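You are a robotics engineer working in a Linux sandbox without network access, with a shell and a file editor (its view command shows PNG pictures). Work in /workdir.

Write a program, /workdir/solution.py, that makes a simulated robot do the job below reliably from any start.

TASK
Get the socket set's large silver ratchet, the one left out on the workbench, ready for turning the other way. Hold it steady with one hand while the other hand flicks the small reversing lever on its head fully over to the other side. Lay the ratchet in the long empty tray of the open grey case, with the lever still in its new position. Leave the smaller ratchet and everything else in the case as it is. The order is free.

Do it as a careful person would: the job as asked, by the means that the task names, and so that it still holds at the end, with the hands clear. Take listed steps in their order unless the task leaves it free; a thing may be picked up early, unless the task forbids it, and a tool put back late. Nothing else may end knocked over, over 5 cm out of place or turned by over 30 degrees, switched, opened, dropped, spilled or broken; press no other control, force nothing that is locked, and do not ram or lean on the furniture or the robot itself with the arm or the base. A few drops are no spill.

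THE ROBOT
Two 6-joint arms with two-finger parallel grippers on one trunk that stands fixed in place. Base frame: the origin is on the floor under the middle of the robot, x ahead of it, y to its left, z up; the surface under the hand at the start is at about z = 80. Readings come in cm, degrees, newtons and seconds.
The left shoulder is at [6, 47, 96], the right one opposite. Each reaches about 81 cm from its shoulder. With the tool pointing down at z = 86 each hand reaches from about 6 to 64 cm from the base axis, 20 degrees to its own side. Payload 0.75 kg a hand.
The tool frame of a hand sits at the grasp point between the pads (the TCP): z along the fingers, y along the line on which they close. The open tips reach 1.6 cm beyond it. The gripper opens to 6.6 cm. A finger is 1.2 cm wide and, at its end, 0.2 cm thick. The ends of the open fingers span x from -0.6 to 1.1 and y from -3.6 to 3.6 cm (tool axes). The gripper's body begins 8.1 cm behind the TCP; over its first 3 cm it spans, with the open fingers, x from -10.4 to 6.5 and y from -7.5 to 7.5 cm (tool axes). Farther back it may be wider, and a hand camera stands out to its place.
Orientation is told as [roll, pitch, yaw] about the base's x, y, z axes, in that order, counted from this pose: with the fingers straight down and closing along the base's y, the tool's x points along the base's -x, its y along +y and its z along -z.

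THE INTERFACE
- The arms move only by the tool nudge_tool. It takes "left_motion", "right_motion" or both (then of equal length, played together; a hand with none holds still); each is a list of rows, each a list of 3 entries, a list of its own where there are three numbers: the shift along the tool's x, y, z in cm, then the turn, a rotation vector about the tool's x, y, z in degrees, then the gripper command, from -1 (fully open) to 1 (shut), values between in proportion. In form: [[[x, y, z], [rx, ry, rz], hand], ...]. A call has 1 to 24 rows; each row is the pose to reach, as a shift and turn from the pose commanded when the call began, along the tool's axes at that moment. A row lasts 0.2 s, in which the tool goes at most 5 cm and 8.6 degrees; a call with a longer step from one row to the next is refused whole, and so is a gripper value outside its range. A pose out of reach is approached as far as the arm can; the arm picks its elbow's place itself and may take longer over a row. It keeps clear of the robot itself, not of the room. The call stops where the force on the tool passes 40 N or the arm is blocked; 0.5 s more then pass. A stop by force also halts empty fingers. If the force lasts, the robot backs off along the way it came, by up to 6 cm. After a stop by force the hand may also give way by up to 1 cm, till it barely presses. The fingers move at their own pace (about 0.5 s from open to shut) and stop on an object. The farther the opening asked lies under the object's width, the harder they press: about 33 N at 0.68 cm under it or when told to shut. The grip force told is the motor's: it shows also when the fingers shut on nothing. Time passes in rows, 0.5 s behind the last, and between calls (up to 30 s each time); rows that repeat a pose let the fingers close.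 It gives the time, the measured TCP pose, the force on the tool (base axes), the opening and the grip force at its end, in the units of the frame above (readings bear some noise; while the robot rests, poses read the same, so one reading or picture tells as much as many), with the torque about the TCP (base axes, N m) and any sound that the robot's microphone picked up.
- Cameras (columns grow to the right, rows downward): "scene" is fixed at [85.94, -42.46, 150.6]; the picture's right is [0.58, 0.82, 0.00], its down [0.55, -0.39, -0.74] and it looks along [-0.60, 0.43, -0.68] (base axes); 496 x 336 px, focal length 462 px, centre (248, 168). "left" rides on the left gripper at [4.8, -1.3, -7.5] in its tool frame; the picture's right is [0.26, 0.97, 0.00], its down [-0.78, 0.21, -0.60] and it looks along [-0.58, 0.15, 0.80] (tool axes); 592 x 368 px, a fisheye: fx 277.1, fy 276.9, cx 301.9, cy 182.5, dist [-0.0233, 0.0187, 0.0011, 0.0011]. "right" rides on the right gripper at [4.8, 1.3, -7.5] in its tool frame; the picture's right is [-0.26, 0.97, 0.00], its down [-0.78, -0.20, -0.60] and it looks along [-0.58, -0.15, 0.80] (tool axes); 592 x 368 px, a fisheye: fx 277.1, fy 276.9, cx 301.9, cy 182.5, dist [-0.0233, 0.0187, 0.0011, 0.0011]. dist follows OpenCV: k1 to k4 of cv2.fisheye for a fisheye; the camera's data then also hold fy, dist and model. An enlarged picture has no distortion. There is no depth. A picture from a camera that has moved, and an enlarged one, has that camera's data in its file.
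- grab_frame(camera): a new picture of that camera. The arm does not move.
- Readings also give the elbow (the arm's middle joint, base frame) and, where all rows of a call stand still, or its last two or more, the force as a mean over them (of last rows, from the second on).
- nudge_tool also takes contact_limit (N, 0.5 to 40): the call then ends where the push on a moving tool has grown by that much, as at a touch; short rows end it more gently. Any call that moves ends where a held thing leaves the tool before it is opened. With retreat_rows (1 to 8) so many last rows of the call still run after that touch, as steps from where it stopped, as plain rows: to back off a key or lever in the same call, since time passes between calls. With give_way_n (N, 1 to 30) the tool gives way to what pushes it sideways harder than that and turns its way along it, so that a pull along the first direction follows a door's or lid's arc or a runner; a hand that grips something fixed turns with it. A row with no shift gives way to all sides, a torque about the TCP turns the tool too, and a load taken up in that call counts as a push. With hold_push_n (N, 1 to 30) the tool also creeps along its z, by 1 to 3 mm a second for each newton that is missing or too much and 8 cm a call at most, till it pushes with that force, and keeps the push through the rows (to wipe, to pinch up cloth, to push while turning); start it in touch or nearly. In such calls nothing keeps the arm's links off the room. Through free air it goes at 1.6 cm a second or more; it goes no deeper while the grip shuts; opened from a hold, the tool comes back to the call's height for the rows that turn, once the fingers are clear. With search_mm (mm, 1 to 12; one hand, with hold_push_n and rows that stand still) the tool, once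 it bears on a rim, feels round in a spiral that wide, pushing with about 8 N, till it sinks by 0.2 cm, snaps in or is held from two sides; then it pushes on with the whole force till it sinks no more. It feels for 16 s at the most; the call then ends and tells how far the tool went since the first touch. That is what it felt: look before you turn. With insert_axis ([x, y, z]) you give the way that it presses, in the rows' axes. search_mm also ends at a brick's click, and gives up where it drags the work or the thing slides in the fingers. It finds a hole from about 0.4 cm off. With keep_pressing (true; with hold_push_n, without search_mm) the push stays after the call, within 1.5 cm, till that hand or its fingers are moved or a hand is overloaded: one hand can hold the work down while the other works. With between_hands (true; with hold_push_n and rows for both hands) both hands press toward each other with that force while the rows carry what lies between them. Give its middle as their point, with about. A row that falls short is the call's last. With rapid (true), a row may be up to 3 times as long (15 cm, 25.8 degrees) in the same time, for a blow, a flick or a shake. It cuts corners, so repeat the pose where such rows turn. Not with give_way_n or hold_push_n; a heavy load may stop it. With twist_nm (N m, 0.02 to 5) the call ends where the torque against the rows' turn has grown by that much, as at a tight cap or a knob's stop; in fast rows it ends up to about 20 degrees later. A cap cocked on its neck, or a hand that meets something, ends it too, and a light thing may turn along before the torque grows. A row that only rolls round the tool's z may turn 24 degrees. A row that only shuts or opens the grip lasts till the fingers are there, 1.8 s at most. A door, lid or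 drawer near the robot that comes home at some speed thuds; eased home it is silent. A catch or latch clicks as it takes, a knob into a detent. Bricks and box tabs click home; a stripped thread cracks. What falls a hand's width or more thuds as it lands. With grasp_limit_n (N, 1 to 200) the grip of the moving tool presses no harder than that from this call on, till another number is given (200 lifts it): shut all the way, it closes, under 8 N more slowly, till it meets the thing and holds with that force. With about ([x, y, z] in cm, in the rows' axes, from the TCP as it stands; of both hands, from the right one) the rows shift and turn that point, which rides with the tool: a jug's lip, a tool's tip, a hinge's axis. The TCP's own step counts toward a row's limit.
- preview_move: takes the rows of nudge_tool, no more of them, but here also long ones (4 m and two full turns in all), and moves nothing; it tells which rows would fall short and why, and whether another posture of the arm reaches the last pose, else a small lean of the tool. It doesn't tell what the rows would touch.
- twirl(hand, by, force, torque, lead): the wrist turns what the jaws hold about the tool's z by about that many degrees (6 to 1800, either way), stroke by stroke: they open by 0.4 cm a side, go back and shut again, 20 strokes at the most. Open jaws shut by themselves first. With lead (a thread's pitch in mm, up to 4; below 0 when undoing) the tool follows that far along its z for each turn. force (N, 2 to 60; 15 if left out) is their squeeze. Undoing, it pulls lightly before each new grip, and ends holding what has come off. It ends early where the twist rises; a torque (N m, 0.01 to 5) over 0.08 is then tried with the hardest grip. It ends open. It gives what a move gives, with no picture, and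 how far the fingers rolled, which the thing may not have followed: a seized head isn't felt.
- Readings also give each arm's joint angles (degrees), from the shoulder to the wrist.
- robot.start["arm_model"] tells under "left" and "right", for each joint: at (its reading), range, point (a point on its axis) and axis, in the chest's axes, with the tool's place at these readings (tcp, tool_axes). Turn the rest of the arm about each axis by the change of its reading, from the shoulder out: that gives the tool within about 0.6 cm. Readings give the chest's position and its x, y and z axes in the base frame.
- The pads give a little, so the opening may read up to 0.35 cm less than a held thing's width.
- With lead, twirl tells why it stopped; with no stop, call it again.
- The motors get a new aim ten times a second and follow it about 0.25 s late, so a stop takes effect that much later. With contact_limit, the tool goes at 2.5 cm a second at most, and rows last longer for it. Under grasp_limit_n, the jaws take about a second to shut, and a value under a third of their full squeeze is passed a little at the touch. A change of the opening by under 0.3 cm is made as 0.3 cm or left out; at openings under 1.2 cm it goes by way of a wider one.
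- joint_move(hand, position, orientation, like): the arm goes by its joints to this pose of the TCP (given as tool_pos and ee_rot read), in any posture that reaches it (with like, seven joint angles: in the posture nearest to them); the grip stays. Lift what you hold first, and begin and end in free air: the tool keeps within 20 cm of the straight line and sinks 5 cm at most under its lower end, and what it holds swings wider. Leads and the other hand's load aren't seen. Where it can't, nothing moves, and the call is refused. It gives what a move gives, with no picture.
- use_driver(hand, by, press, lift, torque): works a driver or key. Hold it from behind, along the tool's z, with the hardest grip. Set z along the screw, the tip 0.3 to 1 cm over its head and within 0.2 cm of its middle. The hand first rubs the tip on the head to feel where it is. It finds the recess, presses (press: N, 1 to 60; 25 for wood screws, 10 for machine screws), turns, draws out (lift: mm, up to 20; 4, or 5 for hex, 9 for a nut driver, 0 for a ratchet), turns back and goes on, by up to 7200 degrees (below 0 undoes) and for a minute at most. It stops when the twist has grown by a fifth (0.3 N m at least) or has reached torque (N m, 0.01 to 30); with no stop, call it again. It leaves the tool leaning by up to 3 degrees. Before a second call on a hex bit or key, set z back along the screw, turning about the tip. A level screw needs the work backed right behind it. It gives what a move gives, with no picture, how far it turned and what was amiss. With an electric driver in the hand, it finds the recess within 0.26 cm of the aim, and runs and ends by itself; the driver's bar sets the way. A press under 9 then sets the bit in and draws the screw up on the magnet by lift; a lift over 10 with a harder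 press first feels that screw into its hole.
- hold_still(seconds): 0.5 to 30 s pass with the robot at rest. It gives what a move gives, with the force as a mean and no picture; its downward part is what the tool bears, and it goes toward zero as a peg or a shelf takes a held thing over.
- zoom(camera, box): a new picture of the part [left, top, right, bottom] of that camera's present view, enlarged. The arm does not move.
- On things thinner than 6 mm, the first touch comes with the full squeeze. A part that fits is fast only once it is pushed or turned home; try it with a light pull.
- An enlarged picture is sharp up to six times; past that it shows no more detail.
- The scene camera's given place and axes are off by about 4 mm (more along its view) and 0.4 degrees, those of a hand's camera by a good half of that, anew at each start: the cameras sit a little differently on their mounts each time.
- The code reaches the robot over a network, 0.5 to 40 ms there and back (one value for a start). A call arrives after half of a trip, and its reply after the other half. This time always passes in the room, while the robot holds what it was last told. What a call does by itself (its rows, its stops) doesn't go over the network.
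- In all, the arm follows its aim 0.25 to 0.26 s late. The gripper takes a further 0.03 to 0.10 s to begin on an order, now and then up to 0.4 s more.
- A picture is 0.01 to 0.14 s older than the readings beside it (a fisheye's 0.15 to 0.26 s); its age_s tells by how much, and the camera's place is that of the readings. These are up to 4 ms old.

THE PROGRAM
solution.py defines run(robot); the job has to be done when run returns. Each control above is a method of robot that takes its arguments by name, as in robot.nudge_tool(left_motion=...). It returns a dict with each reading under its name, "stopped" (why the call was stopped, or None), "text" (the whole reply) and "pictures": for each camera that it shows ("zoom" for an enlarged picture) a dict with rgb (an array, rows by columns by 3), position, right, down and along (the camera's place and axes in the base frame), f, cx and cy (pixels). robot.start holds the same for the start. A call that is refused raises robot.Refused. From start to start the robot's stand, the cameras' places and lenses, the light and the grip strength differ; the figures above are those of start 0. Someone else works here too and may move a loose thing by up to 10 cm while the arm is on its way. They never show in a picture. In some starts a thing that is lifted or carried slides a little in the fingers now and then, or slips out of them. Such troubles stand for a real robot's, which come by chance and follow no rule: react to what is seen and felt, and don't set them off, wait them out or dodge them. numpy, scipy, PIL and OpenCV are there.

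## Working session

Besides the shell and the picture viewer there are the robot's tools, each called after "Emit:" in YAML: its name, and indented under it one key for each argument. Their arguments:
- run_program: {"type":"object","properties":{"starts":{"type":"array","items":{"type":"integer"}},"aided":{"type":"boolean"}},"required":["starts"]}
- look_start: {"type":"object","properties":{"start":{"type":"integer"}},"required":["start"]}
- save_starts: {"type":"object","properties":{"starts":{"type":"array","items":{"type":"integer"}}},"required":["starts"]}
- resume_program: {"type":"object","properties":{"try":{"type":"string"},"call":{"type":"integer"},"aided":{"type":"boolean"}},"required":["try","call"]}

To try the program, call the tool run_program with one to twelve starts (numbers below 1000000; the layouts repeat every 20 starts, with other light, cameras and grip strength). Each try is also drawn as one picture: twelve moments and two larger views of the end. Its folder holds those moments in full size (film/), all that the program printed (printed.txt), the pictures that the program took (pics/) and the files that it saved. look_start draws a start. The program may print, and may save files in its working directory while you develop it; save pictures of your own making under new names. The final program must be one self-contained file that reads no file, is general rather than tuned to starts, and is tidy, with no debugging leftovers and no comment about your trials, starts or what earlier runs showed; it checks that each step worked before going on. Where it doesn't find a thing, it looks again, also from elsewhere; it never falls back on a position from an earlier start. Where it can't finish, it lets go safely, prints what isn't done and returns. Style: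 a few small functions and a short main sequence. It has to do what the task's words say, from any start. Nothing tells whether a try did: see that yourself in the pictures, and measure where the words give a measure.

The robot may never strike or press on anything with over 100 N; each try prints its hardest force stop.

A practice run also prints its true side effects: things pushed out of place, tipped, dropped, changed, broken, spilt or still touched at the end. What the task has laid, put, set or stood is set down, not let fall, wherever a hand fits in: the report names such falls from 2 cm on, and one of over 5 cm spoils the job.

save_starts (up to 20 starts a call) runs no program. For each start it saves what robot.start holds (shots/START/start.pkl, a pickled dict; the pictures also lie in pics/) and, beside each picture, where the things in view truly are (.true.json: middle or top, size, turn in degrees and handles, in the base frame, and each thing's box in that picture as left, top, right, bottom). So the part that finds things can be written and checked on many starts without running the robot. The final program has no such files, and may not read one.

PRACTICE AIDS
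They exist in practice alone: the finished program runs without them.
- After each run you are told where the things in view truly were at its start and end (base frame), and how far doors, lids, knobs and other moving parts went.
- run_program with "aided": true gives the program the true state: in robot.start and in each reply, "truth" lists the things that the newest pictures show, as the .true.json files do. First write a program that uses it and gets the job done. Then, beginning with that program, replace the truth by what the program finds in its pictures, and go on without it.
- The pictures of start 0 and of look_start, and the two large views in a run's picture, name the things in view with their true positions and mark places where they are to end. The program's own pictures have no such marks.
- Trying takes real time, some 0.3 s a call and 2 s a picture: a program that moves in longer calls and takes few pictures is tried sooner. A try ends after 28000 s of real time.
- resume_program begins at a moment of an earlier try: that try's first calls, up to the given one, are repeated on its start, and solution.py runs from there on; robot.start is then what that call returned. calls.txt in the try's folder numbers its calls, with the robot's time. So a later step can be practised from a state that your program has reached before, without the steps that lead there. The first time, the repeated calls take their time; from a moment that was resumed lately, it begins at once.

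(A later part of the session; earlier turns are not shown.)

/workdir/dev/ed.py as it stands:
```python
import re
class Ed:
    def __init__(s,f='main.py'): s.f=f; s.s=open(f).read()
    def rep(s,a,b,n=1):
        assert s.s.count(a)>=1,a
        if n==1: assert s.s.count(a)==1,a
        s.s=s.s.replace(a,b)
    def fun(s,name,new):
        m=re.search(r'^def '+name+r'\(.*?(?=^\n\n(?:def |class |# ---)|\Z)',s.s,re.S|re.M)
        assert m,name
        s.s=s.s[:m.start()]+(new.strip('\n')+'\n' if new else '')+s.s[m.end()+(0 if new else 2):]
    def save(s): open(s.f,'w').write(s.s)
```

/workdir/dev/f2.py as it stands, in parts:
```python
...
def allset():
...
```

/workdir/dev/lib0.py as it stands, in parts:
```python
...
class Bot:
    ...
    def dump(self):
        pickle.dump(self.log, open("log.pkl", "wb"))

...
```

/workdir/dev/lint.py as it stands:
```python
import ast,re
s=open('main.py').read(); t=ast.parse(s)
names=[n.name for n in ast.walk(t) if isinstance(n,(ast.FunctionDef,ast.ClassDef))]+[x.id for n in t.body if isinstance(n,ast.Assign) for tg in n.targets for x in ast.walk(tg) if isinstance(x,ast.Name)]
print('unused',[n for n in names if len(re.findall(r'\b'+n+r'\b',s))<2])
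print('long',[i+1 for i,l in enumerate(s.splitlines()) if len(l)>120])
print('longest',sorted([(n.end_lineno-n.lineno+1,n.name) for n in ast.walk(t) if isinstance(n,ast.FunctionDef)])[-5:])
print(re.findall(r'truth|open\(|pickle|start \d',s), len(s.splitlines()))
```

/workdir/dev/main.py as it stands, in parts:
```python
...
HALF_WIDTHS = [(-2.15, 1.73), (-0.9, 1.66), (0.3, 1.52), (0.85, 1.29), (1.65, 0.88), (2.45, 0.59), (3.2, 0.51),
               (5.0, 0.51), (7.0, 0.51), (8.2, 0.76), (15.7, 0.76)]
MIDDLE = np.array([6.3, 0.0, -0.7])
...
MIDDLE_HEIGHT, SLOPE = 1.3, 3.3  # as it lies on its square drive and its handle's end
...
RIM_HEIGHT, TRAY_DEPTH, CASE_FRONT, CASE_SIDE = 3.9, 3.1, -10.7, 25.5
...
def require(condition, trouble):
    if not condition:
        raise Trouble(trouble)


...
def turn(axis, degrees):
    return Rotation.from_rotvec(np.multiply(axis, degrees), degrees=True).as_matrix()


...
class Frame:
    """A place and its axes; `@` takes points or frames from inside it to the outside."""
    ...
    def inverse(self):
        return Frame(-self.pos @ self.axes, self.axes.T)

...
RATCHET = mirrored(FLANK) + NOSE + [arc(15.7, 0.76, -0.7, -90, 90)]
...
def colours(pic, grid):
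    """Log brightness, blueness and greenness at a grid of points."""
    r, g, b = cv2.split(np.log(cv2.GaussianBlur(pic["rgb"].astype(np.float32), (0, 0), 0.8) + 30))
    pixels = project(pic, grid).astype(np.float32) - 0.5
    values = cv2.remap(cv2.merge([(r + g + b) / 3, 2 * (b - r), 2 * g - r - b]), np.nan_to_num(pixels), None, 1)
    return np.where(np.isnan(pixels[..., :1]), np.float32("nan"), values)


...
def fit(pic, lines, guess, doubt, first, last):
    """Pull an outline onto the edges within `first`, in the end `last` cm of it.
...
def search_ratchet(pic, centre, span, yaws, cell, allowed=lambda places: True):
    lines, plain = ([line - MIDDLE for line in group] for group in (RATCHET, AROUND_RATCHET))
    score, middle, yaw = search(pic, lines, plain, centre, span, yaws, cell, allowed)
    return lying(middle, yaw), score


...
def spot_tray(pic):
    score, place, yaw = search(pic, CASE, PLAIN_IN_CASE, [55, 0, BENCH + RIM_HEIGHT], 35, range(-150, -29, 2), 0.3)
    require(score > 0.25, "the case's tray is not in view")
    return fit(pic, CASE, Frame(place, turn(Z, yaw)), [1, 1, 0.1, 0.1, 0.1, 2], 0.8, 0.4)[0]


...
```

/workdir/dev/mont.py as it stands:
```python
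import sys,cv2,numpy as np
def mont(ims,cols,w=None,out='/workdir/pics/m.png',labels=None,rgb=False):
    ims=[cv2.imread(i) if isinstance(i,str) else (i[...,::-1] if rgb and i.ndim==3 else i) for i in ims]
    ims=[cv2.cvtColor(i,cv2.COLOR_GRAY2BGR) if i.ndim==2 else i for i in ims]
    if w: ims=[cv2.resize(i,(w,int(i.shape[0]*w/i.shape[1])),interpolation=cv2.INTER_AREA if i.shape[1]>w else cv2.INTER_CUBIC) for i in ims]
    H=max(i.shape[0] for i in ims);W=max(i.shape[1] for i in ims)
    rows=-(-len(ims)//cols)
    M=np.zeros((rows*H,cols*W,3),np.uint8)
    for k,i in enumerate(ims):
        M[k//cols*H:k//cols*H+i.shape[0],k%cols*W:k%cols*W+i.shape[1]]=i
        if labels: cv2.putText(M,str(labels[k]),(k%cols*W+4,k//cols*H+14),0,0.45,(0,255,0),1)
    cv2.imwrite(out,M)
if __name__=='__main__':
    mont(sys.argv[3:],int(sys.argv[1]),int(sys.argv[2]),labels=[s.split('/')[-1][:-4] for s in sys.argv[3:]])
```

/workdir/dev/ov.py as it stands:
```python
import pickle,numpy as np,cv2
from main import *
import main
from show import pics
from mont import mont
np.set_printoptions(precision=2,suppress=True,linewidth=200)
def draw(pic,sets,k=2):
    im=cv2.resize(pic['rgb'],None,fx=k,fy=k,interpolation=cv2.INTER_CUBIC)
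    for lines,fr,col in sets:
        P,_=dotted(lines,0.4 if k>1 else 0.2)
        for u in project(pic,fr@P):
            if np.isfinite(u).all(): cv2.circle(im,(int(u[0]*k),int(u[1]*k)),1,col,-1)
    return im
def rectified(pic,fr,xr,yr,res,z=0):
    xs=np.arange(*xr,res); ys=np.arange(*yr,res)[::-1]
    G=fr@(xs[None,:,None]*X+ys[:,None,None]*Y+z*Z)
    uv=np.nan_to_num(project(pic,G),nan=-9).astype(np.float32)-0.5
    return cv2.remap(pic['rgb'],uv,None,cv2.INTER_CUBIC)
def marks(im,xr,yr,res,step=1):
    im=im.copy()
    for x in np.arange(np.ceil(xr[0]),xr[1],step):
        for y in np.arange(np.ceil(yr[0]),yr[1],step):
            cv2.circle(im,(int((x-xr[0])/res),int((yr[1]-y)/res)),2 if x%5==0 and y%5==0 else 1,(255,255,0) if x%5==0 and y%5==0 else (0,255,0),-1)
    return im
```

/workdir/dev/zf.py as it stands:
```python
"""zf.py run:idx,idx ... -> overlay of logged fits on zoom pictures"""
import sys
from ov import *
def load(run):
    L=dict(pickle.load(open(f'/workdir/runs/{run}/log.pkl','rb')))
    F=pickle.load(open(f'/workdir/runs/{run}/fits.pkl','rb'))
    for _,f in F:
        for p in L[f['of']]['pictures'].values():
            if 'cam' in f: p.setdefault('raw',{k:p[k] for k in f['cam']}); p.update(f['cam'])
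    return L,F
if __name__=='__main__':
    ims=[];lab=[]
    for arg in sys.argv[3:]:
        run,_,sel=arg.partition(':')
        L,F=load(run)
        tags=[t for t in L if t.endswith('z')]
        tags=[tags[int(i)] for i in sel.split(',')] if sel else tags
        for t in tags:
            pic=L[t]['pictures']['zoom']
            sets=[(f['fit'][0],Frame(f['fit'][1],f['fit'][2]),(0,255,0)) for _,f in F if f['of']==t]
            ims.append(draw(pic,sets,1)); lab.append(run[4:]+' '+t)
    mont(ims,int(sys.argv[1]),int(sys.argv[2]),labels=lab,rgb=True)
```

```bash
cd /workdir; cp dev/main_v9.py solution.py; grep -n '!!' runs/025_start0/notes.txt | cut -c1-200; echo; grep -v 'right at\|left at\|fingers' runs/025_start0/notes.txt | sed -n 1,75p | cut -c1-170
```

```text
63: 24 !! stopped in row 3 (right hand): the force on the tool passed its limit at 40 N (the readings are from after the stop); the commanded pose is now the measured one []
66: 26 !! stopped in row 3 (right hand): the force on the tool passed its limit at 40 N (the readings are from after the stop); the commanded pose is now the measured one []
77: 31 !! stopped in row 3 (right hand): the force on the tool passed its limit at 40 N (the readings are from after the stop); the commanded pose is now the measured one []
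175: 77 !! None [('heard', 'click')]

  4 let_go None 
  7 let_go None 
  8 TRUE ratchet [34.5, -14.4, 81.3] -80.0 3 [80.0, 82.7]
  8 TRUE lever [33.4, -8.3, 82.4] [0.01, -0.06, 1.0] -24.0
 10 TRUE case [62.7, -10.0, 81.9] -90.0
 10 search 0.43 [ 56.8 -10.5  83.9] -92 
 10 fit <[ 56.66 -10.55  83.9 ] yaw -91.2 n [-0.  0.]> 0.98 
 10 spot_tray <[ 56.66 -10.55  83.9 ] yaw -91.2 n [-0.  0.]> 
 12 search 0.26 [56.46 -9.55 83.9 ] -89.72 
 12 fit <[56.24 -9.74 82.87] yaw -89.5 n [-0.01  0.03]> 0.92 
 12 see_tray <[56.38 -9.53 83.07] yaw -91.2 n [ 0. -0.]> skew [-0.76  1.29  2.17]
 12 search_ratchet <[ 26.14 -17.21  81.54] yaw -64.0 n [ 0.03 -0.05]> 0.20 
 12 least_roll 0 
 14 search_ratchet <[33.05 -9.2  81.54] yaw -82.0 n [ 0.01 -0.06]> 0.41 
 14 fit <[33.03 -9.48 81.36] yaw -81.6 n [ 0.01 -0.05]> 0.77 
 15 search 0.58 [-0.24  0.    0.  ] 0 
 15 search 0.38 [-0.24  0.24  0.  ] -3 
 15 search 0.33 [-0.2 -0.2  0. ] 3 
 15 search 0.21 [-0.2  -0.28  0.  ] 3 
 15 search 0.22 [-0.16  0.28  0.  ] -3 
 15 search 0.36 [-0.32  0.    0.  ] 3 
 15 match_roll 0 <[32.99 -9.25 81.38] yaw -81.6 n [ 0.01 -0.05]> 
 15 least_roll 24 
 17 search_ratchet <[61.43  1.22 81.54] yaw -91.2 n [-0.   -0.06]> 0.36 
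 17 fit <[61.44  1.33 81.49] yaw -90.8 n [-0.   -0.06]> 0.71 
 18 search 0.18 [ 0.8  -0.16  0.  ] 3 
 18 search 0.17 [-0.68  0.28  0.  ] -3 
 18 search 0.22 [-0.04  0.4   0.  ] -3 
 18 search 0.15 [-0.8  -0.24  0.  ] 3 
 18 match_roll TROUBLE the ratchet's head is not where it was seen
 19 search 0.36 [-0.72  0.24  0.  ] 0 
 19 search 0.26 [-0.8   0.08  0.  ] 3 
 19 search 0.25 [-0.68 -0.2   0.  ] 0 
 19 search 0.31 [-0.32  0.12  0.  ] 3 
 19 search 0.20 [-0.8  -0.12  0.  ] 0 
 19 search 0.30 [-0.6   0.08  0.  ] -3 
 19 match_roll 0 <[65.22  5.45 81.56] yaw -91.2 n [-0.   -0.06]> 
 19 least_roll 24 
 21 search_ratchet <[61.43  6.86 82.34] yaw -91.2 n [-0.   -0.06]> 0.32 
 21 fit <[61.46  6.69 82.23] yaw -90.8 n [-0.   -0.06]> 0.76 
 22 search 0.21 [-0.48  0.36  0.  ] -3 
 22 search 0.17 [-0.68  0.36  0.  ] -3 
 22 match_roll TROUBLE the ratchet's head is not where it was seen
 23 search 0.31 [-0.64 -0.08  0.  ] 0 
 23 search 0.28 [-0.8 -0.2  0. ] 3 
 23 search 0.27 [-0.6  -0.16  0.  ] 3 
 23 search 0.36 [-0.48 -0.2   0.  ] 3 
 23 search 0.22 [-0.8  -0.28  0.  ] -3 
 23 search 0.33 [-0.44 -0.2   0.  ] -3 
 23 match_roll 90 <[64.11  5.25 81.47] yaw -88.5 n [-1.   -0.03]> 
 23 least_roll 24 
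 24 !! stopped in row 3 (right hand): the force on the tool passed its limit at 40 N (the readings are from after the stop); the commanded pose is now the measured one []
 26 !! stopped in row 3 (right hand): the force on the tool passed its limit at 40 N (the readings are from after the stop); the commanded pose is now the measured one []
 27 search_ratchet <[60.59  5.42 85.44] yaw -91.2 n [-0.   -0.06]> 0.28 
 27 fit <[60.47  5.36 85.32] yaw -90.0 n [-0.   -0.06]> 0.65 
 28 match_roll TROUBLE the ratchet's head is not where it was seen
 29 search 0.18 [-0.64  0.2   0.  ] 3 
 29 search 0.19 [ 0.24 -0.76  0.  ] 0 
 29 search 0.26 [0.52 0.48 0.  ] 0 
 29 search 0.16 [-0.28  0.48  0.  ] 0 
 29 search 0.22 [0.08 0.2  0.  ] 3 
 29 match_roll -46 <[65.91  4.2  85.28] yaw -91.2 n [ 0.72 -0.06]> 
 31 !! stopped in row 3 (right hand): the force on the tool passed its limit at 40 N (the readings are from after the stop); the commanded pose is now the measured one []
 33 search 0.40 [56.2 -9.6 83.9] -92 
 33 fit <[56.19 -9.53 83.89] yaw -92.6 n [ 0. -0.]> 0.97 
 33 spot_tray <[56.19 -9.53 83.89] yaw -92.6 n [ 0. -0.]> 
 35 search 0.29 [56.59 -9.13 83.89] -92.65 
 35 fit <[56.47 -9.57 83.09] yaw -91.4 n [-0.    0.01]> 0.93 
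 35 see_tray <[56.55 -9.58 83.11] yaw -92.6 n [ 0. -0.]> skew [-1.22  1.23  3.43]
 35 search_ratchet <[ 26.83 -16.98  81.57] yaw -64.0 n [ 0.03 -0.05]> 0.20 
 35 least_roll 0 
 37 search_ratchet <[33.02 -9.45 81.57] yaw -82.0 n [ 0.01 -0.06]> 0.38 
 37 fit <[33.04 -9.67 81.39] yaw -82.6 n [ 0.01 -0.06]> 0.77 
 38 search 0.59 [-0.2   0.12  0.  ] 0 
 38 search 0.37 [-0.2   0.56  0.  ] 0 
```

```bash
cd /workdir; grep -v 'right at\|left at\|fingers' runs/025_start7/notes.txt | sed -n 1,60p | cut -c1-170; ls runs/025_start7/pics | grep png | head -20 | tr '\n' ' '
```

```text
  4 let_go None 
  7 let_go None 
  8 TRUE ratchet [39.5, -4.4, 81.3] -80.0 3 [80.0, 82.7]
  8 TRUE lever [38.4, 1.7, 82.4] [0.01, -0.06, 1.0] -24.0
 10 TRUE case [67.7, 0.0, 81.9] -90.0
 10 search 0.46 [61.   0.9 83.9] -94 
 10 fit <[60.91  0.92 83.89] yaw -93.8 n [ 0. -0.]> 0.98 
 10 spot_tray <[60.91  0.92 83.89] yaw -93.8 n [ 0. -0.]> 
 12 search 0.29 [61.51 -0.28 83.89] -93.79 
 12 fit <[61.59 -0.18 84.1 ] yaw -93.5 n [ 0.   -0.06]> 0.93 
 12 see_tray <[61.64 -0.76 83.88] yaw -93.8 n [-0. -0.]> skew [ 0.08 -3.1  -0.94]
 12 search_ratchet <[50.41 14.64 82.34] yaw -92.0 n [-0.   -0.06]> 0.33 
 12 least_roll 24 
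 14 search_ratchet <[51.34 19.06 82.34] yaw -95.0 n [-0.01 -0.06]> 0.36 
 14 fit <[51.39 19.08 82.39] yaw -94.4 n [-0.   -0.05]> 0.61 
 15 search 0.24 [-0.08 -0.52  0.  ] 3 
 15 search 0.19 [ 0.   -0.64  0.  ] 3 
 15 match_roll -46 <[51.42 19.21 81.99] yaw -91.6 n [ 0.72 -0.04]> 
 15 least_roll 24 
 16 match_roll TROUBLE the ratchet's head is not where it was seen
 17 match_roll TROUBLE the ratchet's head is not where it was seen
 17 least_roll 24 
 18 match_roll TROUBLE the ratchet's head is not where it was seen
 19 match_roll TROUBLE the ratchet's head is not where it was seen
 19 least_roll 24 
 20 match_roll TROUBLE the ratchet's head is not where it was seen
 21 match_roll TROUBLE the ratchet's head is not where it was seen
 25 search 0.47 [61.  -0.9 83.9] -94 
 25 fit <[61.09 -0.78 83.9 ] yaw -93.5 n [ 0. -0.]> 0.99 
 25 spot_tray <[61.09 -0.78 83.9 ] yaw -93.5 n [ 0. -0.]> 
 27 search 0.34 [61.69 -0.58 83.9 ] -93.53 
 27 fit <[61.81 -0.56 84.26] yaw -93.7 n [ 0.01 -0.01]> 0.94 
 27 see_tray <[61.91 -0.67 84.25] yaw -93.5 n [-0.  0.]> skew [-0.3  -3.57 -1.64]
 27 search_ratchet <[51.36 15.36 82.71] yaw -96.0 n [-0.01 -0.06]> 0.33 
 27 least_roll 24 
 29 search_ratchet <[50.91 19.34 82.71] yaw -93.0 n [-0.   -0.06]> 0.37 
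 29 fit <[51.07 19.41 82.79] yaw -93.3 n [-0.   -0.06]> 0.66 
 30 search 0.28 [-0.56 -0.36  0.  ] -3 
 30 search 0.24 [ 0.16 -0.6   0.  ] 0 
 30 search 0.16 [-0.52 -0.4   0.  ] -3 
 30 match_roll -46 <[51.27 19.95 82.48] yaw -96.1 n [ 0.71 -0.13]> 
 31 search 0.29 [-0.72 -0.4   0.  ] -3 
 31 search 0.24 [ 0.32 -0.64  0.  ] 0 
 31 search 0.17 [-0.8  -0.44  0.  ] -3 
 31 match_roll -46 <[51.24 20.11 82.48] yaw -96.1 n [ 0.71 -0.13]> 
 31 work_place <[39.36 20.04 82.71] yaw -83.5 n [ 0.01 -0.06]> 
 31 least_roll 24 
 33 search_ratchet <[51.31 18.69 82.8 ] yaw -93.3 n [-0.   -0.06]> 0.35 
 33 fit <[51.52 18.68 82.88] yaw -93.7 n [-0.   -0.06]> 0.76 
 35 search_ratchet <[51.88 18.92 82.9 ] yaw -93.7 n [-0.   -0.06]> 0.32 
 35 fit <[52.   18.9  82.97] yaw -93.4 n [-0.   -0.05]> 0.77 
 40 touch right True [50.81 13.66 84.3 ] lowest 81.72
 43 grasp TROUBLE the ratchet is not in the hand
 43 transfer TROUBLE the ratchet is not in the hand
 45 let_go None 
 51 release None 
 54 let_go None 
 57 TRUE case [67.8, 0.0, 81.9] -90.0
 57 search 0.48 [61.3 -0.9 83.9] -94 
 57 fit <[61.27 -0.95 83.9 ] yaw -93.2 n [0. 0.]> 1.00 
000_left.png 000_right.png 000_scene.png 009_scene.png 011_right.png 014_right.png 016_right.png 017_zoom.png 018_zoom.png 019_zoom.png 020_zoom.png 021_zoom.png 022_zoom.png 023_zoom.png 024_scene.png 027_right.png 030_right.png 032_right.png 033_zoom.png 034_zoom.png 
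```

```bash
cd /workdir; sed -n 45,80p runs/025_start0/notes.txt | grep -v search | cut -c1-230; cd dev; python mont.py 3 520 ../runs/025_start7/pics/016_right.png ../runs/025_start7/pics/017_zoom.png ../runs/025_start7/pics/033_zoom.png $(ls ../runs/025_start0/pics/*_right.png | sed -n 5,7p)
```

```text
 19 match_roll 0 <[65.22  5.45 81.56] yaw -91.2 n [-0.   -0.06]> 
 19 least_roll 24 
 20     right at [59.1   3.36 94.57] miss [ 0.07  0.05 -0.2 ] lag [ 0.09 -1.94  3.    0.34 -2.55 -0.31] F [-19.3, -17.9, -3.1] w 6.59
 21 fit <[61.46  6.69 82.23] yaw -90.8 n [-0.   -0.06]> 0.76 
 22 match_roll TROUBLE the ratchet's head is not where it was seen
 23 match_roll 90 <[64.11  5.25 81.47] yaw -88.5 n [-1.   -0.03]> 
 23 least_roll 24 
 24 !! stopped in row 3 (right hand): the force on the tool passed its limit at 40 N (the readings are from after the stop); the commanded pose is now the measured one []
 24     right at [59.12  3.38 94.99] miss [ 0.09  0.07 -2.88] lag [0. 0. 0. 0. 0. 0.] F [-19.7, -17.3, -3.7] w 6.59
 25     right at [58.97  3.25 95.75] miss [-0.06 -0.06 -2.12] lag [-0.04 -2.59  0.57  0.35 -0.46 -0.36] F [20.5, 17.8, -1.3] w 6.59
 26 !! stopped in row 3 (right hand): the force on the tool passed its limit at 40 N (the readings are from after the stop); the commanded pose is now the measured one []
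 26     right at [58.98  3.2  97.65] miss [-0.05 -0.11 -0.22] lag [0. 0. 0. 0. 0. 0.] F [-28.0, -24.4, -5.5] w 6.59
 27 fit <[60.47  5.36 85.32] yaw -90.0 n [-0.   -0.06]> 0.65 
 28 match_roll TROUBLE the ratchet's head is not where it was seen
 29 match_roll -46 <[65.91  4.2  85.28] yaw -91.2 n [ 0.72 -0.06]> 
 31 !! stopped in row 3 (right hand): the force on the tool passed its limit at 40 N (the readings are from after the stop); the commanded pose is now the measured one []
 31     right at [58.37  2.41 97.46] miss [ 7.37  8.41 -5.54] lag [0. 0. 0. 0. 0. 0.] F [-26.8, -24.2, -5.4] w 6.59
 32     right at [ 51.    -5.98 103.07] miss [0.   0.02 0.07] lag [-0.27 -1.43 -0.76 -0.03  1.14 -0.01] F [17.3, 15.0, 2.3] w 6.59
```

View /workdir/pics/m.png

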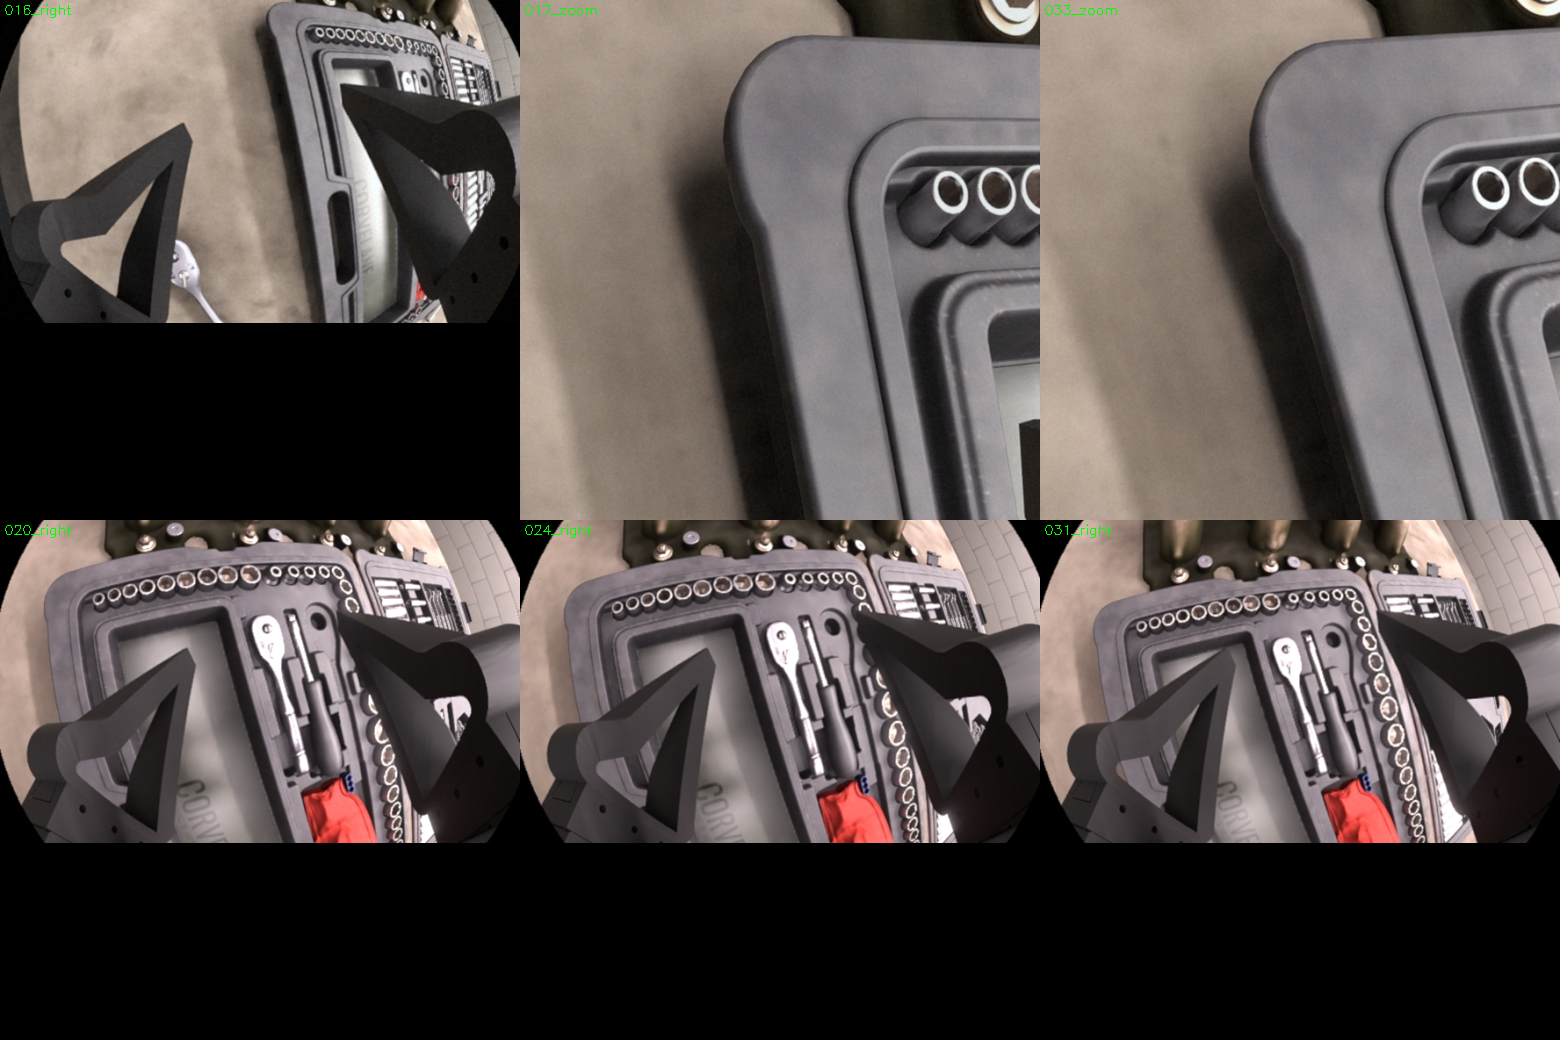

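```bash
cd /workdir/dev; cat > wideset.py <<'E'
"""wide right-hand pictures in which see_ratchet fitted, with truth"""
from zf import *
import glob
out=[]
for d in sorted(glob.glob('/workdir/runs/*')):
    run=d.split('/')[-1]
    if int(run[:3])<14: continue
    try: log=pickle.load(open(d+'/log.pkl','rb')); F=pickle.load(open(d+'/fits.pkl','rb'))
    except Exception as e: continue
    T={}; fits={}; last=None
    for _,f in F: fits.setdefault(f['of'],[]).append(f)
    for tag,r in log:
        if 'right_tool_pos' in r: last=r
        for t in r.get('truth') or []: T={**T,t['name']:t}
        if tag.endswith('right') and tag in fits and 'large ratchet' in T:
            f=fits[tag][-1]
            if 'cam' not in f: continue
            pic={**r['pictures']['right'],**f['cam']}
            t=T['large ratchet']; l=T['large ratchet reversing lever']
            ax=np.array(l['axis']); yv=turn(Z,t['yaw'])@Y
            kind='ratchet' if len(f['fit'][0])==len(RATCHET) and len(f['fit'][0][0])==len(RATCHET[0]) else 'tray'
            out.append(dict(run=run,tag=tag,pic=pic,kind=kind,est=Frame(f['fit'][1],f['fit'][2]),at=np.array(t['centre']),roll=np.degrees(np.arctan2(-ax@yv,ax[2])),
               tool=np.array(last['right_tool_pos']),width=last['right_gripper_width'],case=T.get('socket set case')))
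pickle.dump(out,open('wideset.pkl','wb'))
from collections import Counter
print(len(out),Counter((s['kind'],s['kind']=='ratchet' and bool(np.linalg.norm((s['est']@MIDDLE-s['at'])[:2])<3), int((s['tool'][2]-s['at'][2]+1)//4)) for s in out))
E
python wideset.py; ls -la wideset.pkl
```

```text
905 Counter({('ratchet', True, 0): 268, ('ratchet', True, 3): 175, ('ratchet', True, 2): 135, ('tray', False, 3): 133, ('ratchet', True, 1): 131, ('ratchet', True, 4): 21, ('tray', False, 5): 13, ('ratchet', False, 3): 13, ('ratchet', False, 2): 8, ('ratchet', False, 1): 7, ('ratchet', False, 4): 1})
-rw-r--r-- 1 agent agent 592402717 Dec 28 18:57 wideset.pkl
```

```bash
cd /workdir/dev; cat > f6.py <<'E'
from zf import *
S=pickle.load(open('wideset.pkl','rb'))
C=[]
k=0
for s in S:
    h=s['tool'][2]-s['at'][2]
    if h<11: continue
    ok=s['kind']=='ratchet' and np.linalg.norm((s['est']@MIDDLE-s['at'])[:2])<3
    if s['kind']=='ratchet': C.append(dict(s,true=bool(ok),fr=s['est'],score=None))
    k+=1
    if k%3: continue
    for z in (81.3,85.2):
        allowed=lambda p:np.linalg.norm((p-s['at'])[...,:2],axis=-1)>(3.5 if abs(s['at'][2]-z)<2 else 5)
        c=np.array([s['tool'][0]+3,s['tool'][1],z])
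        r,score=search_ratchet(s['pic'],c,14,np.arange(-120,-59,4),0.15,allowed)
        r,share=fit(s['pic'],RATCHET,r,[0.5,0.5,0.4,0.5,2,3],0.6,0.15)
        if score>0.26 and share>0.55: C.append(dict(s,true=False,fr=r,score=score))
pickle.dump(C,open('cands.pkl','wb'))
print(sum(c['true'] for c in C),sum(not c['true'] for c in C))
E
time python f6.py
```

```text
196 170
real	0m31.445s
user	0m26.346s
sys	0m5.487s
```

```bash
cd /workdir/dev; cat > f7.py <<'E'
from zf import *
C=pickle.load(open('cands.pkl','rb'))
def strips(pic,fr):
    x=np.linspace(-3,15.5,38); w=np.interp(x,*np.array(HALF_WIDTHS).T); z=np.interp(x,[0.5,3],[-0.4,-0.7])
    def band(ys): return colours(pic,fr@np.stack([np.stack([x,y,z],-1) for y in ys]))
    return band([np.minimum(w,0.6)*k for k in (-0.6,-0.3,0,0.3,0.6)]),band([w+d for d in(0.6,0.9,1.2)]),band([-w-d for d in(0.6,0.9,1.2)])
def meas(c):
    i,l,r=strips(c['pic'],c['fr'])
    I,L,R=(np.nanmedian(a.reshape(-1,3),0) for a in (i,l,r))
    return np.r_[np.linalg.norm(L-R), min(np.linalg.norm(I-L),np.linalg.norm(I-R)), I[0]-max(L[0],R[0]), np.nanpercentile(i[...,0],80)-max(L[0],R[0]), I[1]-max(L[1],R[1]), np.nanmean(np.nanmax(i[...,0],0))-max(L[0],R[0]), np.nanmean(np.nanmax(i[...,0],0))]
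M=np.array([meas(c) for c in C]); T=np.array([c['true'] for c in C]); tray=np.array([c['at'][2]>81.5 for c in C])
for j,n in enumerate('L-R contrast bright p80 blue maxrel maxabs'.split()):
    q=[0,1,5,25,50,75,95,99,100]
    print(n); print('  bench',np.nanpercentile(M[T&~tray,j],q)); print('  tray ',np.nanpercentile(M[T&tray,j],q)); print('  false',np.nanpercentile(M[~T,j],q))
print((T&tray).sum())
ims=[];lab=[]
for idx in (np.where(T&~tray)[0][::20],np.where(T&tray)[0][::6],np.where(~T)[0][::14]):
    for k in idx:
        ims.append(rectified(C[k]['pic'],C[k]['fr'],(-6,19),(-3.5,3.5),0.07,-0.5)); lab.append(f"{int(T[k])} {C[k]['roll']:.0f}")
mont(ims,4,None,labels=lab,rgb=True)
E
python f7.py
```

```text
L-R
  bench [0.01 0.02 0.05 0.13 0.18 0.24 0.33 0.39 0.4 ]
  tray  [0.02 0.03 0.04 0.08 0.14 0.22 0.3  0.35 0.35]
  false [0.08 0.28 0.34 0.41 0.47 0.83 1.34 1.5  2.  ]
contrast
  bench [0.26 0.33 0.37 0.44 0.5  0.56 0.65 0.67 0.75]
  tray  [0.13 0.13 0.17 0.35 0.48 0.59 0.81 0.81 0.82]
  false [0.05 0.09 0.18 0.36 0.61 0.67 0.98 1.03 1.05]
bright
  bench [-0.23  0.08  0.2   0.28  0.35  0.42  0.48  0.53  0.64]
  tray  [-0.15 -0.05  0.15  0.33  0.48  0.58  0.8   0.81  0.81]
  false [-1.26 -1.23 -1.19 -1.09 -1.01 -0.78 -0.19 -0.04  0.14]
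p80
  bench [0.2  0.22 0.31 0.4  0.46 0.53 0.6  0.7  0.79]
  tray  [0.19 0.19 0.22 0.38 0.6  0.67 0.84 0.88 0.89]
  false [-1.18 -1.14 -1.07 -1.01 -0.9  -0.66 -0.12  0.02  0.2 ]
blue
  bench [0.19 0.2  0.25 0.31 0.35 0.4  0.46 0.53 0.56]
  tray  [-0.07 -0.05  0.    0.05  0.09  0.14  0.21  0.27  0.3 ]
  false [-0.24 -0.23 -0.21 -0.1  -0.02  0.01  0.05  0.06  0.06]
maxrel
  bench [0.09 0.17 0.23 0.31 0.38 0.45 0.52 0.64 0.67]
  tray  [0.14 0.14 0.15 0.35 0.53 0.61 0.79 0.82 0.82]
  false [-1.18 -1.16 -1.06 -0.99 -0.84 -0.67 -0.13  0.04  0.2 ]
maxabs
  bench [5.3  5.34 5.4  5.5  5.56 5.6  5.62 5.63 5.63]
  tray  [5.42 5.43 5.47 5.53 5.56 5.59 5.61 5.62 5.62]
  false [4.02 4.05 4.13 4.22 4.35 4.6  5.27 5.33 5.37]
38/workdir/dev/f7.py:10: RuntimeWarning: All-NaN slice encountered
  return np.r_[np.linalg.norm(L-R), min(np.linalg.norm(I-L),np.linalg.norm(I-R)), I[0]-max(L[0],R[0]), np.nanpercentile(i[...,0],80)-max(L[0],R[0]), I[1]-max(L[1],R[1]), np.nanmean(np.nanmax(i[...,0],0))-max(L[0],R[0]), np.nanmean(np.nanmax(i[...,0],0))]
```

View /workdir/pics/m.png

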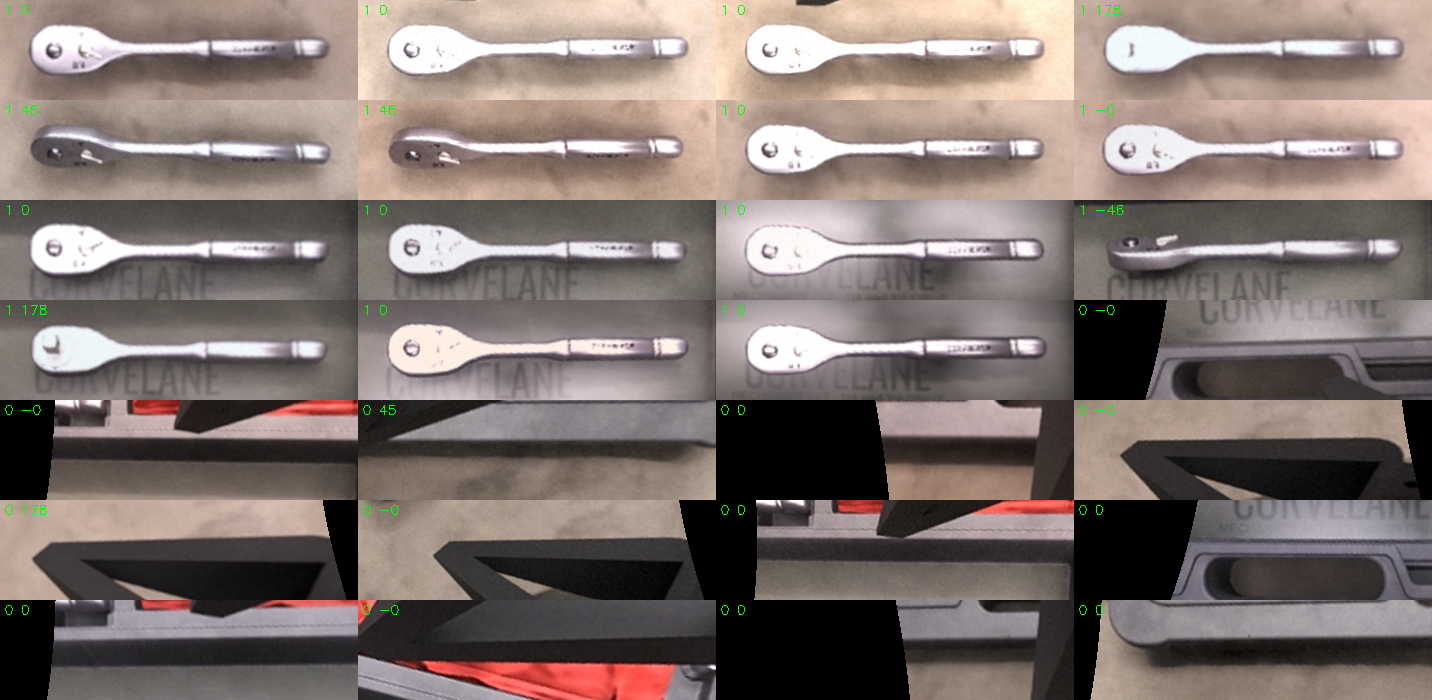

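```bash
cd /workdir/dev; cat > f8.py <<'E'
from f2 import *
def shine(pic, ratchet):
    grid = np.linspace(-3, 15.5, 38)[:, None, None] * X + np.linspace(-2.6, 2.6, 27)[:, None] * Y + MIDDLE * Z
    strip = np.nan_to_num(colours(pic, ratchet @ grid)[..., 0])
    return np.median(strip[:, 10:-10].max(1)) - max(np.median(strip[:, :4]), np.median(strip[:, -4:]))
q=[0,1,5,25,50,75,95,99,100]
C=pickle.load(open('cands.pkl','rb'))
M=np.array([shine(c['pic'],c['fr']) for c in C]); T=np.array([c['true'] for c in C]); tray=np.array([c['at'][2]>81.5 for c in C])
print('  bench',np.percentile(M[T&~tray],q)); print('  tray ',np.percentile(M[T&tray],q)); print('  false',np.percentile(M[~T],q), np.sort(M[~T])[-8:])
del C
tr=[];fa=[];intr=[]
for s in allset():
    pic=s['pic']; tray=spot_tray(pic)
    for j,(height, length, near, far) in enumerate(((-RIM_HEIGHT, 22, -31, -11.5),(-RIM_HEIGHT, 22, -31, -11.5), (-TRAY_DEPTH, 10, -4, 4), (0, 16, -11, 5))):
        def allowed(places):
            along, across, _ = np.moveaxis(tray.inverse() @ places, -1, 0)
            return (np.abs(along) < length) & (near < across) & (across < far) & ((np.linalg.norm((places-s['at'])[...,:2],axis=-1)>6) | (j!=1))
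        centre = tray @ [0, (near + far) / 2, height + MIDDLE_HEIGHT]
        r, score = search_ratchet(pic, centre, length, range(-160, 1, 4), 0.25, allowed)
        d=np.linalg.norm((r@MIDDLE-s['at'])[:2])
        (tr if d<3 and j<3 else fa if d>6 else intr).append((score,shine(pic,r),j))
tr,fa=np.array(tr),np.array(fa)
print('scene true',len(tr),np.percentile(tr[:,1],q),np.percentile(tr[:,0],q)); print(tr[tr[:,2]==2])
for j in range(4):
    f=fa[fa[:,2]==j]
    if len(f): print('scene false',j,len(f),np.percentile(f[:,1],q),'pass',((f[:,0]>0.18)&(f[:,1]>0)).sum())
print(intr)
E
time python f8.py
```

```text
  bench [0.16 0.18 0.25 0.34 0.38 0.44 0.51 0.64 0.65]
  tray  [0.14 0.15 0.19 0.36 0.49 0.56 0.75 0.8  0.81]
  false [-2.55 -1.05 -0.94 -0.65 -0.49 -0.07  0.02  0.08  0.12] [0.03 0.05 0.05 0.06 0.07 0.08 0.08 0.12]
scene true 84 [-0.12 -0.09  0.04  0.15  0.21  0.28  0.38  0.7   0.88] [0.22 0.22 0.23 0.36 0.41 0.44 0.49 0.51 0.53]
[[0.44 0.88 2.  ]
 [0.34 0.51 2.  ]
 [0.25 0.36 2.  ]
 [0.4  0.67 2.  ]]
scene false 0 4 [-0.1  -0.1  -0.09 -0.06 -0.04 -0.04 -0.02 -0.02 -0.02] pass 0
scene false 1 84 [-0.22 -0.22 -0.19 -0.13 -0.09 -0.04 -0.02 -0.02 -0.02] pass 0
scene false 2 80 [-0.43 -0.43 -0.37 -0.18 -0.1  -0.02  0.08  0.18  0.22] pass 7
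scene false 3 79 [-0.76 -0.6  -0.49 -0.28 -0.23 -0.19 -0.02  0.1   0.11] pass 4
[(np.float32(0.41414088), np.float32(0.87390137), 3), (np.float32(0.32901478), np.float32(0.50947094), 3), (np.float32(0.34751436), np.float32(0.69686747), 3), (np.float32(0.32301277), np.float32(0.19471264), 3), (np.float32(0.3802897), np.float32(0.26783037), 3)]
real	0m51.676s
user	0m46.924s
sys	0m4.993s
```

```bash
cd /workdir/dev; for k in 0.5 1.0; do sed "s/colours(pic, ratchet @ grid)\[..., 0\]/colours(pic, ratchet @ grid) @ [1, $k, 0]/" f8.py > f8b.py; echo k=$k; python f8b.py | grep -v float32 & done; wait
```

```text
k=0.5
k=1.0
  bench [0.52 0.53 0.58 0.67 0.76 0.83 0.93 0.96 1.05]
  tray  [0.24 0.25 0.27 0.38 0.59 0.78 0.87 0.91 0.93]
  false [-2.5  -1.27 -0.94 -0.53 -0.39 -0.02  0.09  0.14  0.24] [0.1  0.11 0.12 0.13 0.13 0.13 0.15 0.24]
scene true 84 [0.16 0.17 0.26 0.45 0.53 0.6  0.66 0.89 1.05] [0.22 0.22 0.23 0.36 0.41 0.44 0.49 0.51 0.53]
[[0.44 1.05 2.  ]
 [0.34 0.55 2.  ]
 [0.25 0.41 2.  ]
 [0.4  0.85 2.  ]]
scene false 0 4 [-0.01 -0.01 -0.01 -0.01 -0.   -0.   -0.   -0.   -0.  ] pass 0
scene false 1 84 [-0.57 -0.5  -0.3  -0.17 -0.04 -0.01  0.03  0.04  0.04] pass 10
scene false 2 80 [-0.52 -0.5  -0.41 -0.26 -0.08  0.05  0.2   0.34  0.38] pass 7
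scene false 3 79 [-0.78 -0.7  -0.61 -0.29 -0.23 -0.2   0.06  0.23  0.23] pass 6
  bench [0.52 0.53 0.58 0.67 0.76 0.83 0.93 0.96 1.05]
  tray  [0.24 0.25 0.27 0.38 0.59 0.78 0.87 0.91 0.93]
  false [-2.5  -1.27 -0.94 -0.53 -0.39 -0.02  0.09  0.14  0.24] [0.1  0.11 0.12 0.13 0.13 0.13 0.15 0.24]
scene true 84 [0.16 0.17 0.26 0.45 0.53 0.6  0.66 0.89 1.05] [0.22 0.22 0.23 0.36 0.41 0.44 0.49 0.51 0.53]
[[0.44 1.05 2.  ]
 [0.34 0.55 2.  ]
 [0.25 0.41 2.  ]
 [0.4  0.85 2.  ]]
scene false 0 4 [-0.01 -0.01 -0.01 -0.01 -0.   -0.   -0.   -0.   -0.  ] pass 0
scene false 1 84 [-0.57 -0.5  -0.3  -0.17 -0.04 -0.01  0.03  0.04  0.04] pass 10
scene false 2 80 [-0.52 -0.5  -0.41 -0.26 -0.08  0.05  0.2   0.34  0.38] pass 7
scene false 3 79 [-0.78 -0.7  -0.61 -0.29 -0.23 -0.2   0.06  0.23  0.23] pass 6
```

```bash
cd /workdir/dev; python - <<'E'
from ed import Ed
e=Ed()
e.rep('''def match_roll(pic, ratchet):''','''def is_silver(pic, ratchet):
    """Whether the ratchet's middle line shows brighter and bluer than the ground at both its sides."""
    grid = np.linspace(-3, 15.5, 38)[:, None, None] * X + np.linspace(-2.6, 2.6, 27)[:, None] * Y + MIDDLE * Z
    strip = np.nan_to_num(colours(pic, ratchet @ grid) @ [1, 1, 0])
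    return np.median(strip[:, 10:-10].max(1)) > 0.12 + max(np.median(strip[:, :4]), np.median(strip[:, -4:]))


def match_roll(pic, ratchet):''')
e.save()
E
cat > f9.py <<'E'
from zf import *
from collections import Counter
S=pickle.load(open('wideset.pkl','rb'))
def shine(pic, ratchet):
    grid = np.linspace(-3, 15.5, 38)[:, None, None] * X + np.linspace(-2.6, 2.6, 27)[:, None] * Y + MIDDLE * Z
    strip = np.nan_to_num(colours(pic, ratchet @ grid) @ [1, 1, 0])
    return np.median(strip[:, 10:-10].max(1)) - max(np.median(strip[:, :4]), np.median(strip[:, -4:]))
R={}
for s in S:
    if s['kind']!='ratchet': continue
    ok=bool(np.linalg.norm((s['est']@MIDDLE-s['at'])[:2])<3)
    R.setdefault((ok,int((s['tool'][2]-s['at'][2]+1)//4),s['width']<2),[]).append(shine(s['pic'],s['est']))
for k in sorted(R): print(k,len(R[k]),np.percentile(R[k],[0,1,5,50,95,100]))
E
python f9.py
```

```text
(False, 1, False) 7 [-1.41 -1.41 -1.41 -1.28 -1.26 -1.26]
(False, 2, False) 8 [-1.22 -1.22 -1.21 -1.06 -0.97 -0.97]
(False, 3, False) 13 [-1.18 -1.15 -1.04 -0.71 -0.5  -0.34]
(False, 4, False) 1 [0.06 0.06 0.06 0.06 0.06 0.06]
(True, 0, False) 4 [0.64 0.65 0.66 0.79 0.85 0.85]
(True, 0, True) 264 [0.54 0.61 0.72 1.15 1.36 1.45]
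(True, 1, False) 131 [0.53 0.54 0.63 0.79 0.99 1.09]
(True, 2, False) 135 [0.45 0.54 0.59 0.74 0.93 1.  ]
(True, 3, False) 175 [0.24 0.27 0.44 0.76 0.9  1.05]
(True, 4, False) 21 [0.27 0.27 0.27 0.62 0.94 0.96]
```

```bash
cd /workdir/dev; python - <<'E'
from ed import Ed
e=Ed()
e.rep('''    require(score > least and share > 0.55, "the ratchet is not where it was seen")''',
'''    require(score > least and share > 0.55 and is_silver(pic, ratchet), "the ratchet is not where it was seen")''')
e.rep('''        if score > 0.2:
''','''        if score > 0.16 and is_silver(pic, ratchet):
''')
e.save()
E
cat > exp4.py <<'E'

_views = views
def views(robot, arm):
    it = _views(robot, arm); next(it)
    yield from it
E
python lint.py; cp main.py main_v10.py; cat main.py dbg.py exp4.py > ../solution.py
```

```text
unused ['run', '__matmul__', '__add__']
long []
longest [(18, 'do_job'), (19, 'glide'), (19, 'transfer'), (20, 'search'), (22, 'fit')]
[] 736
```

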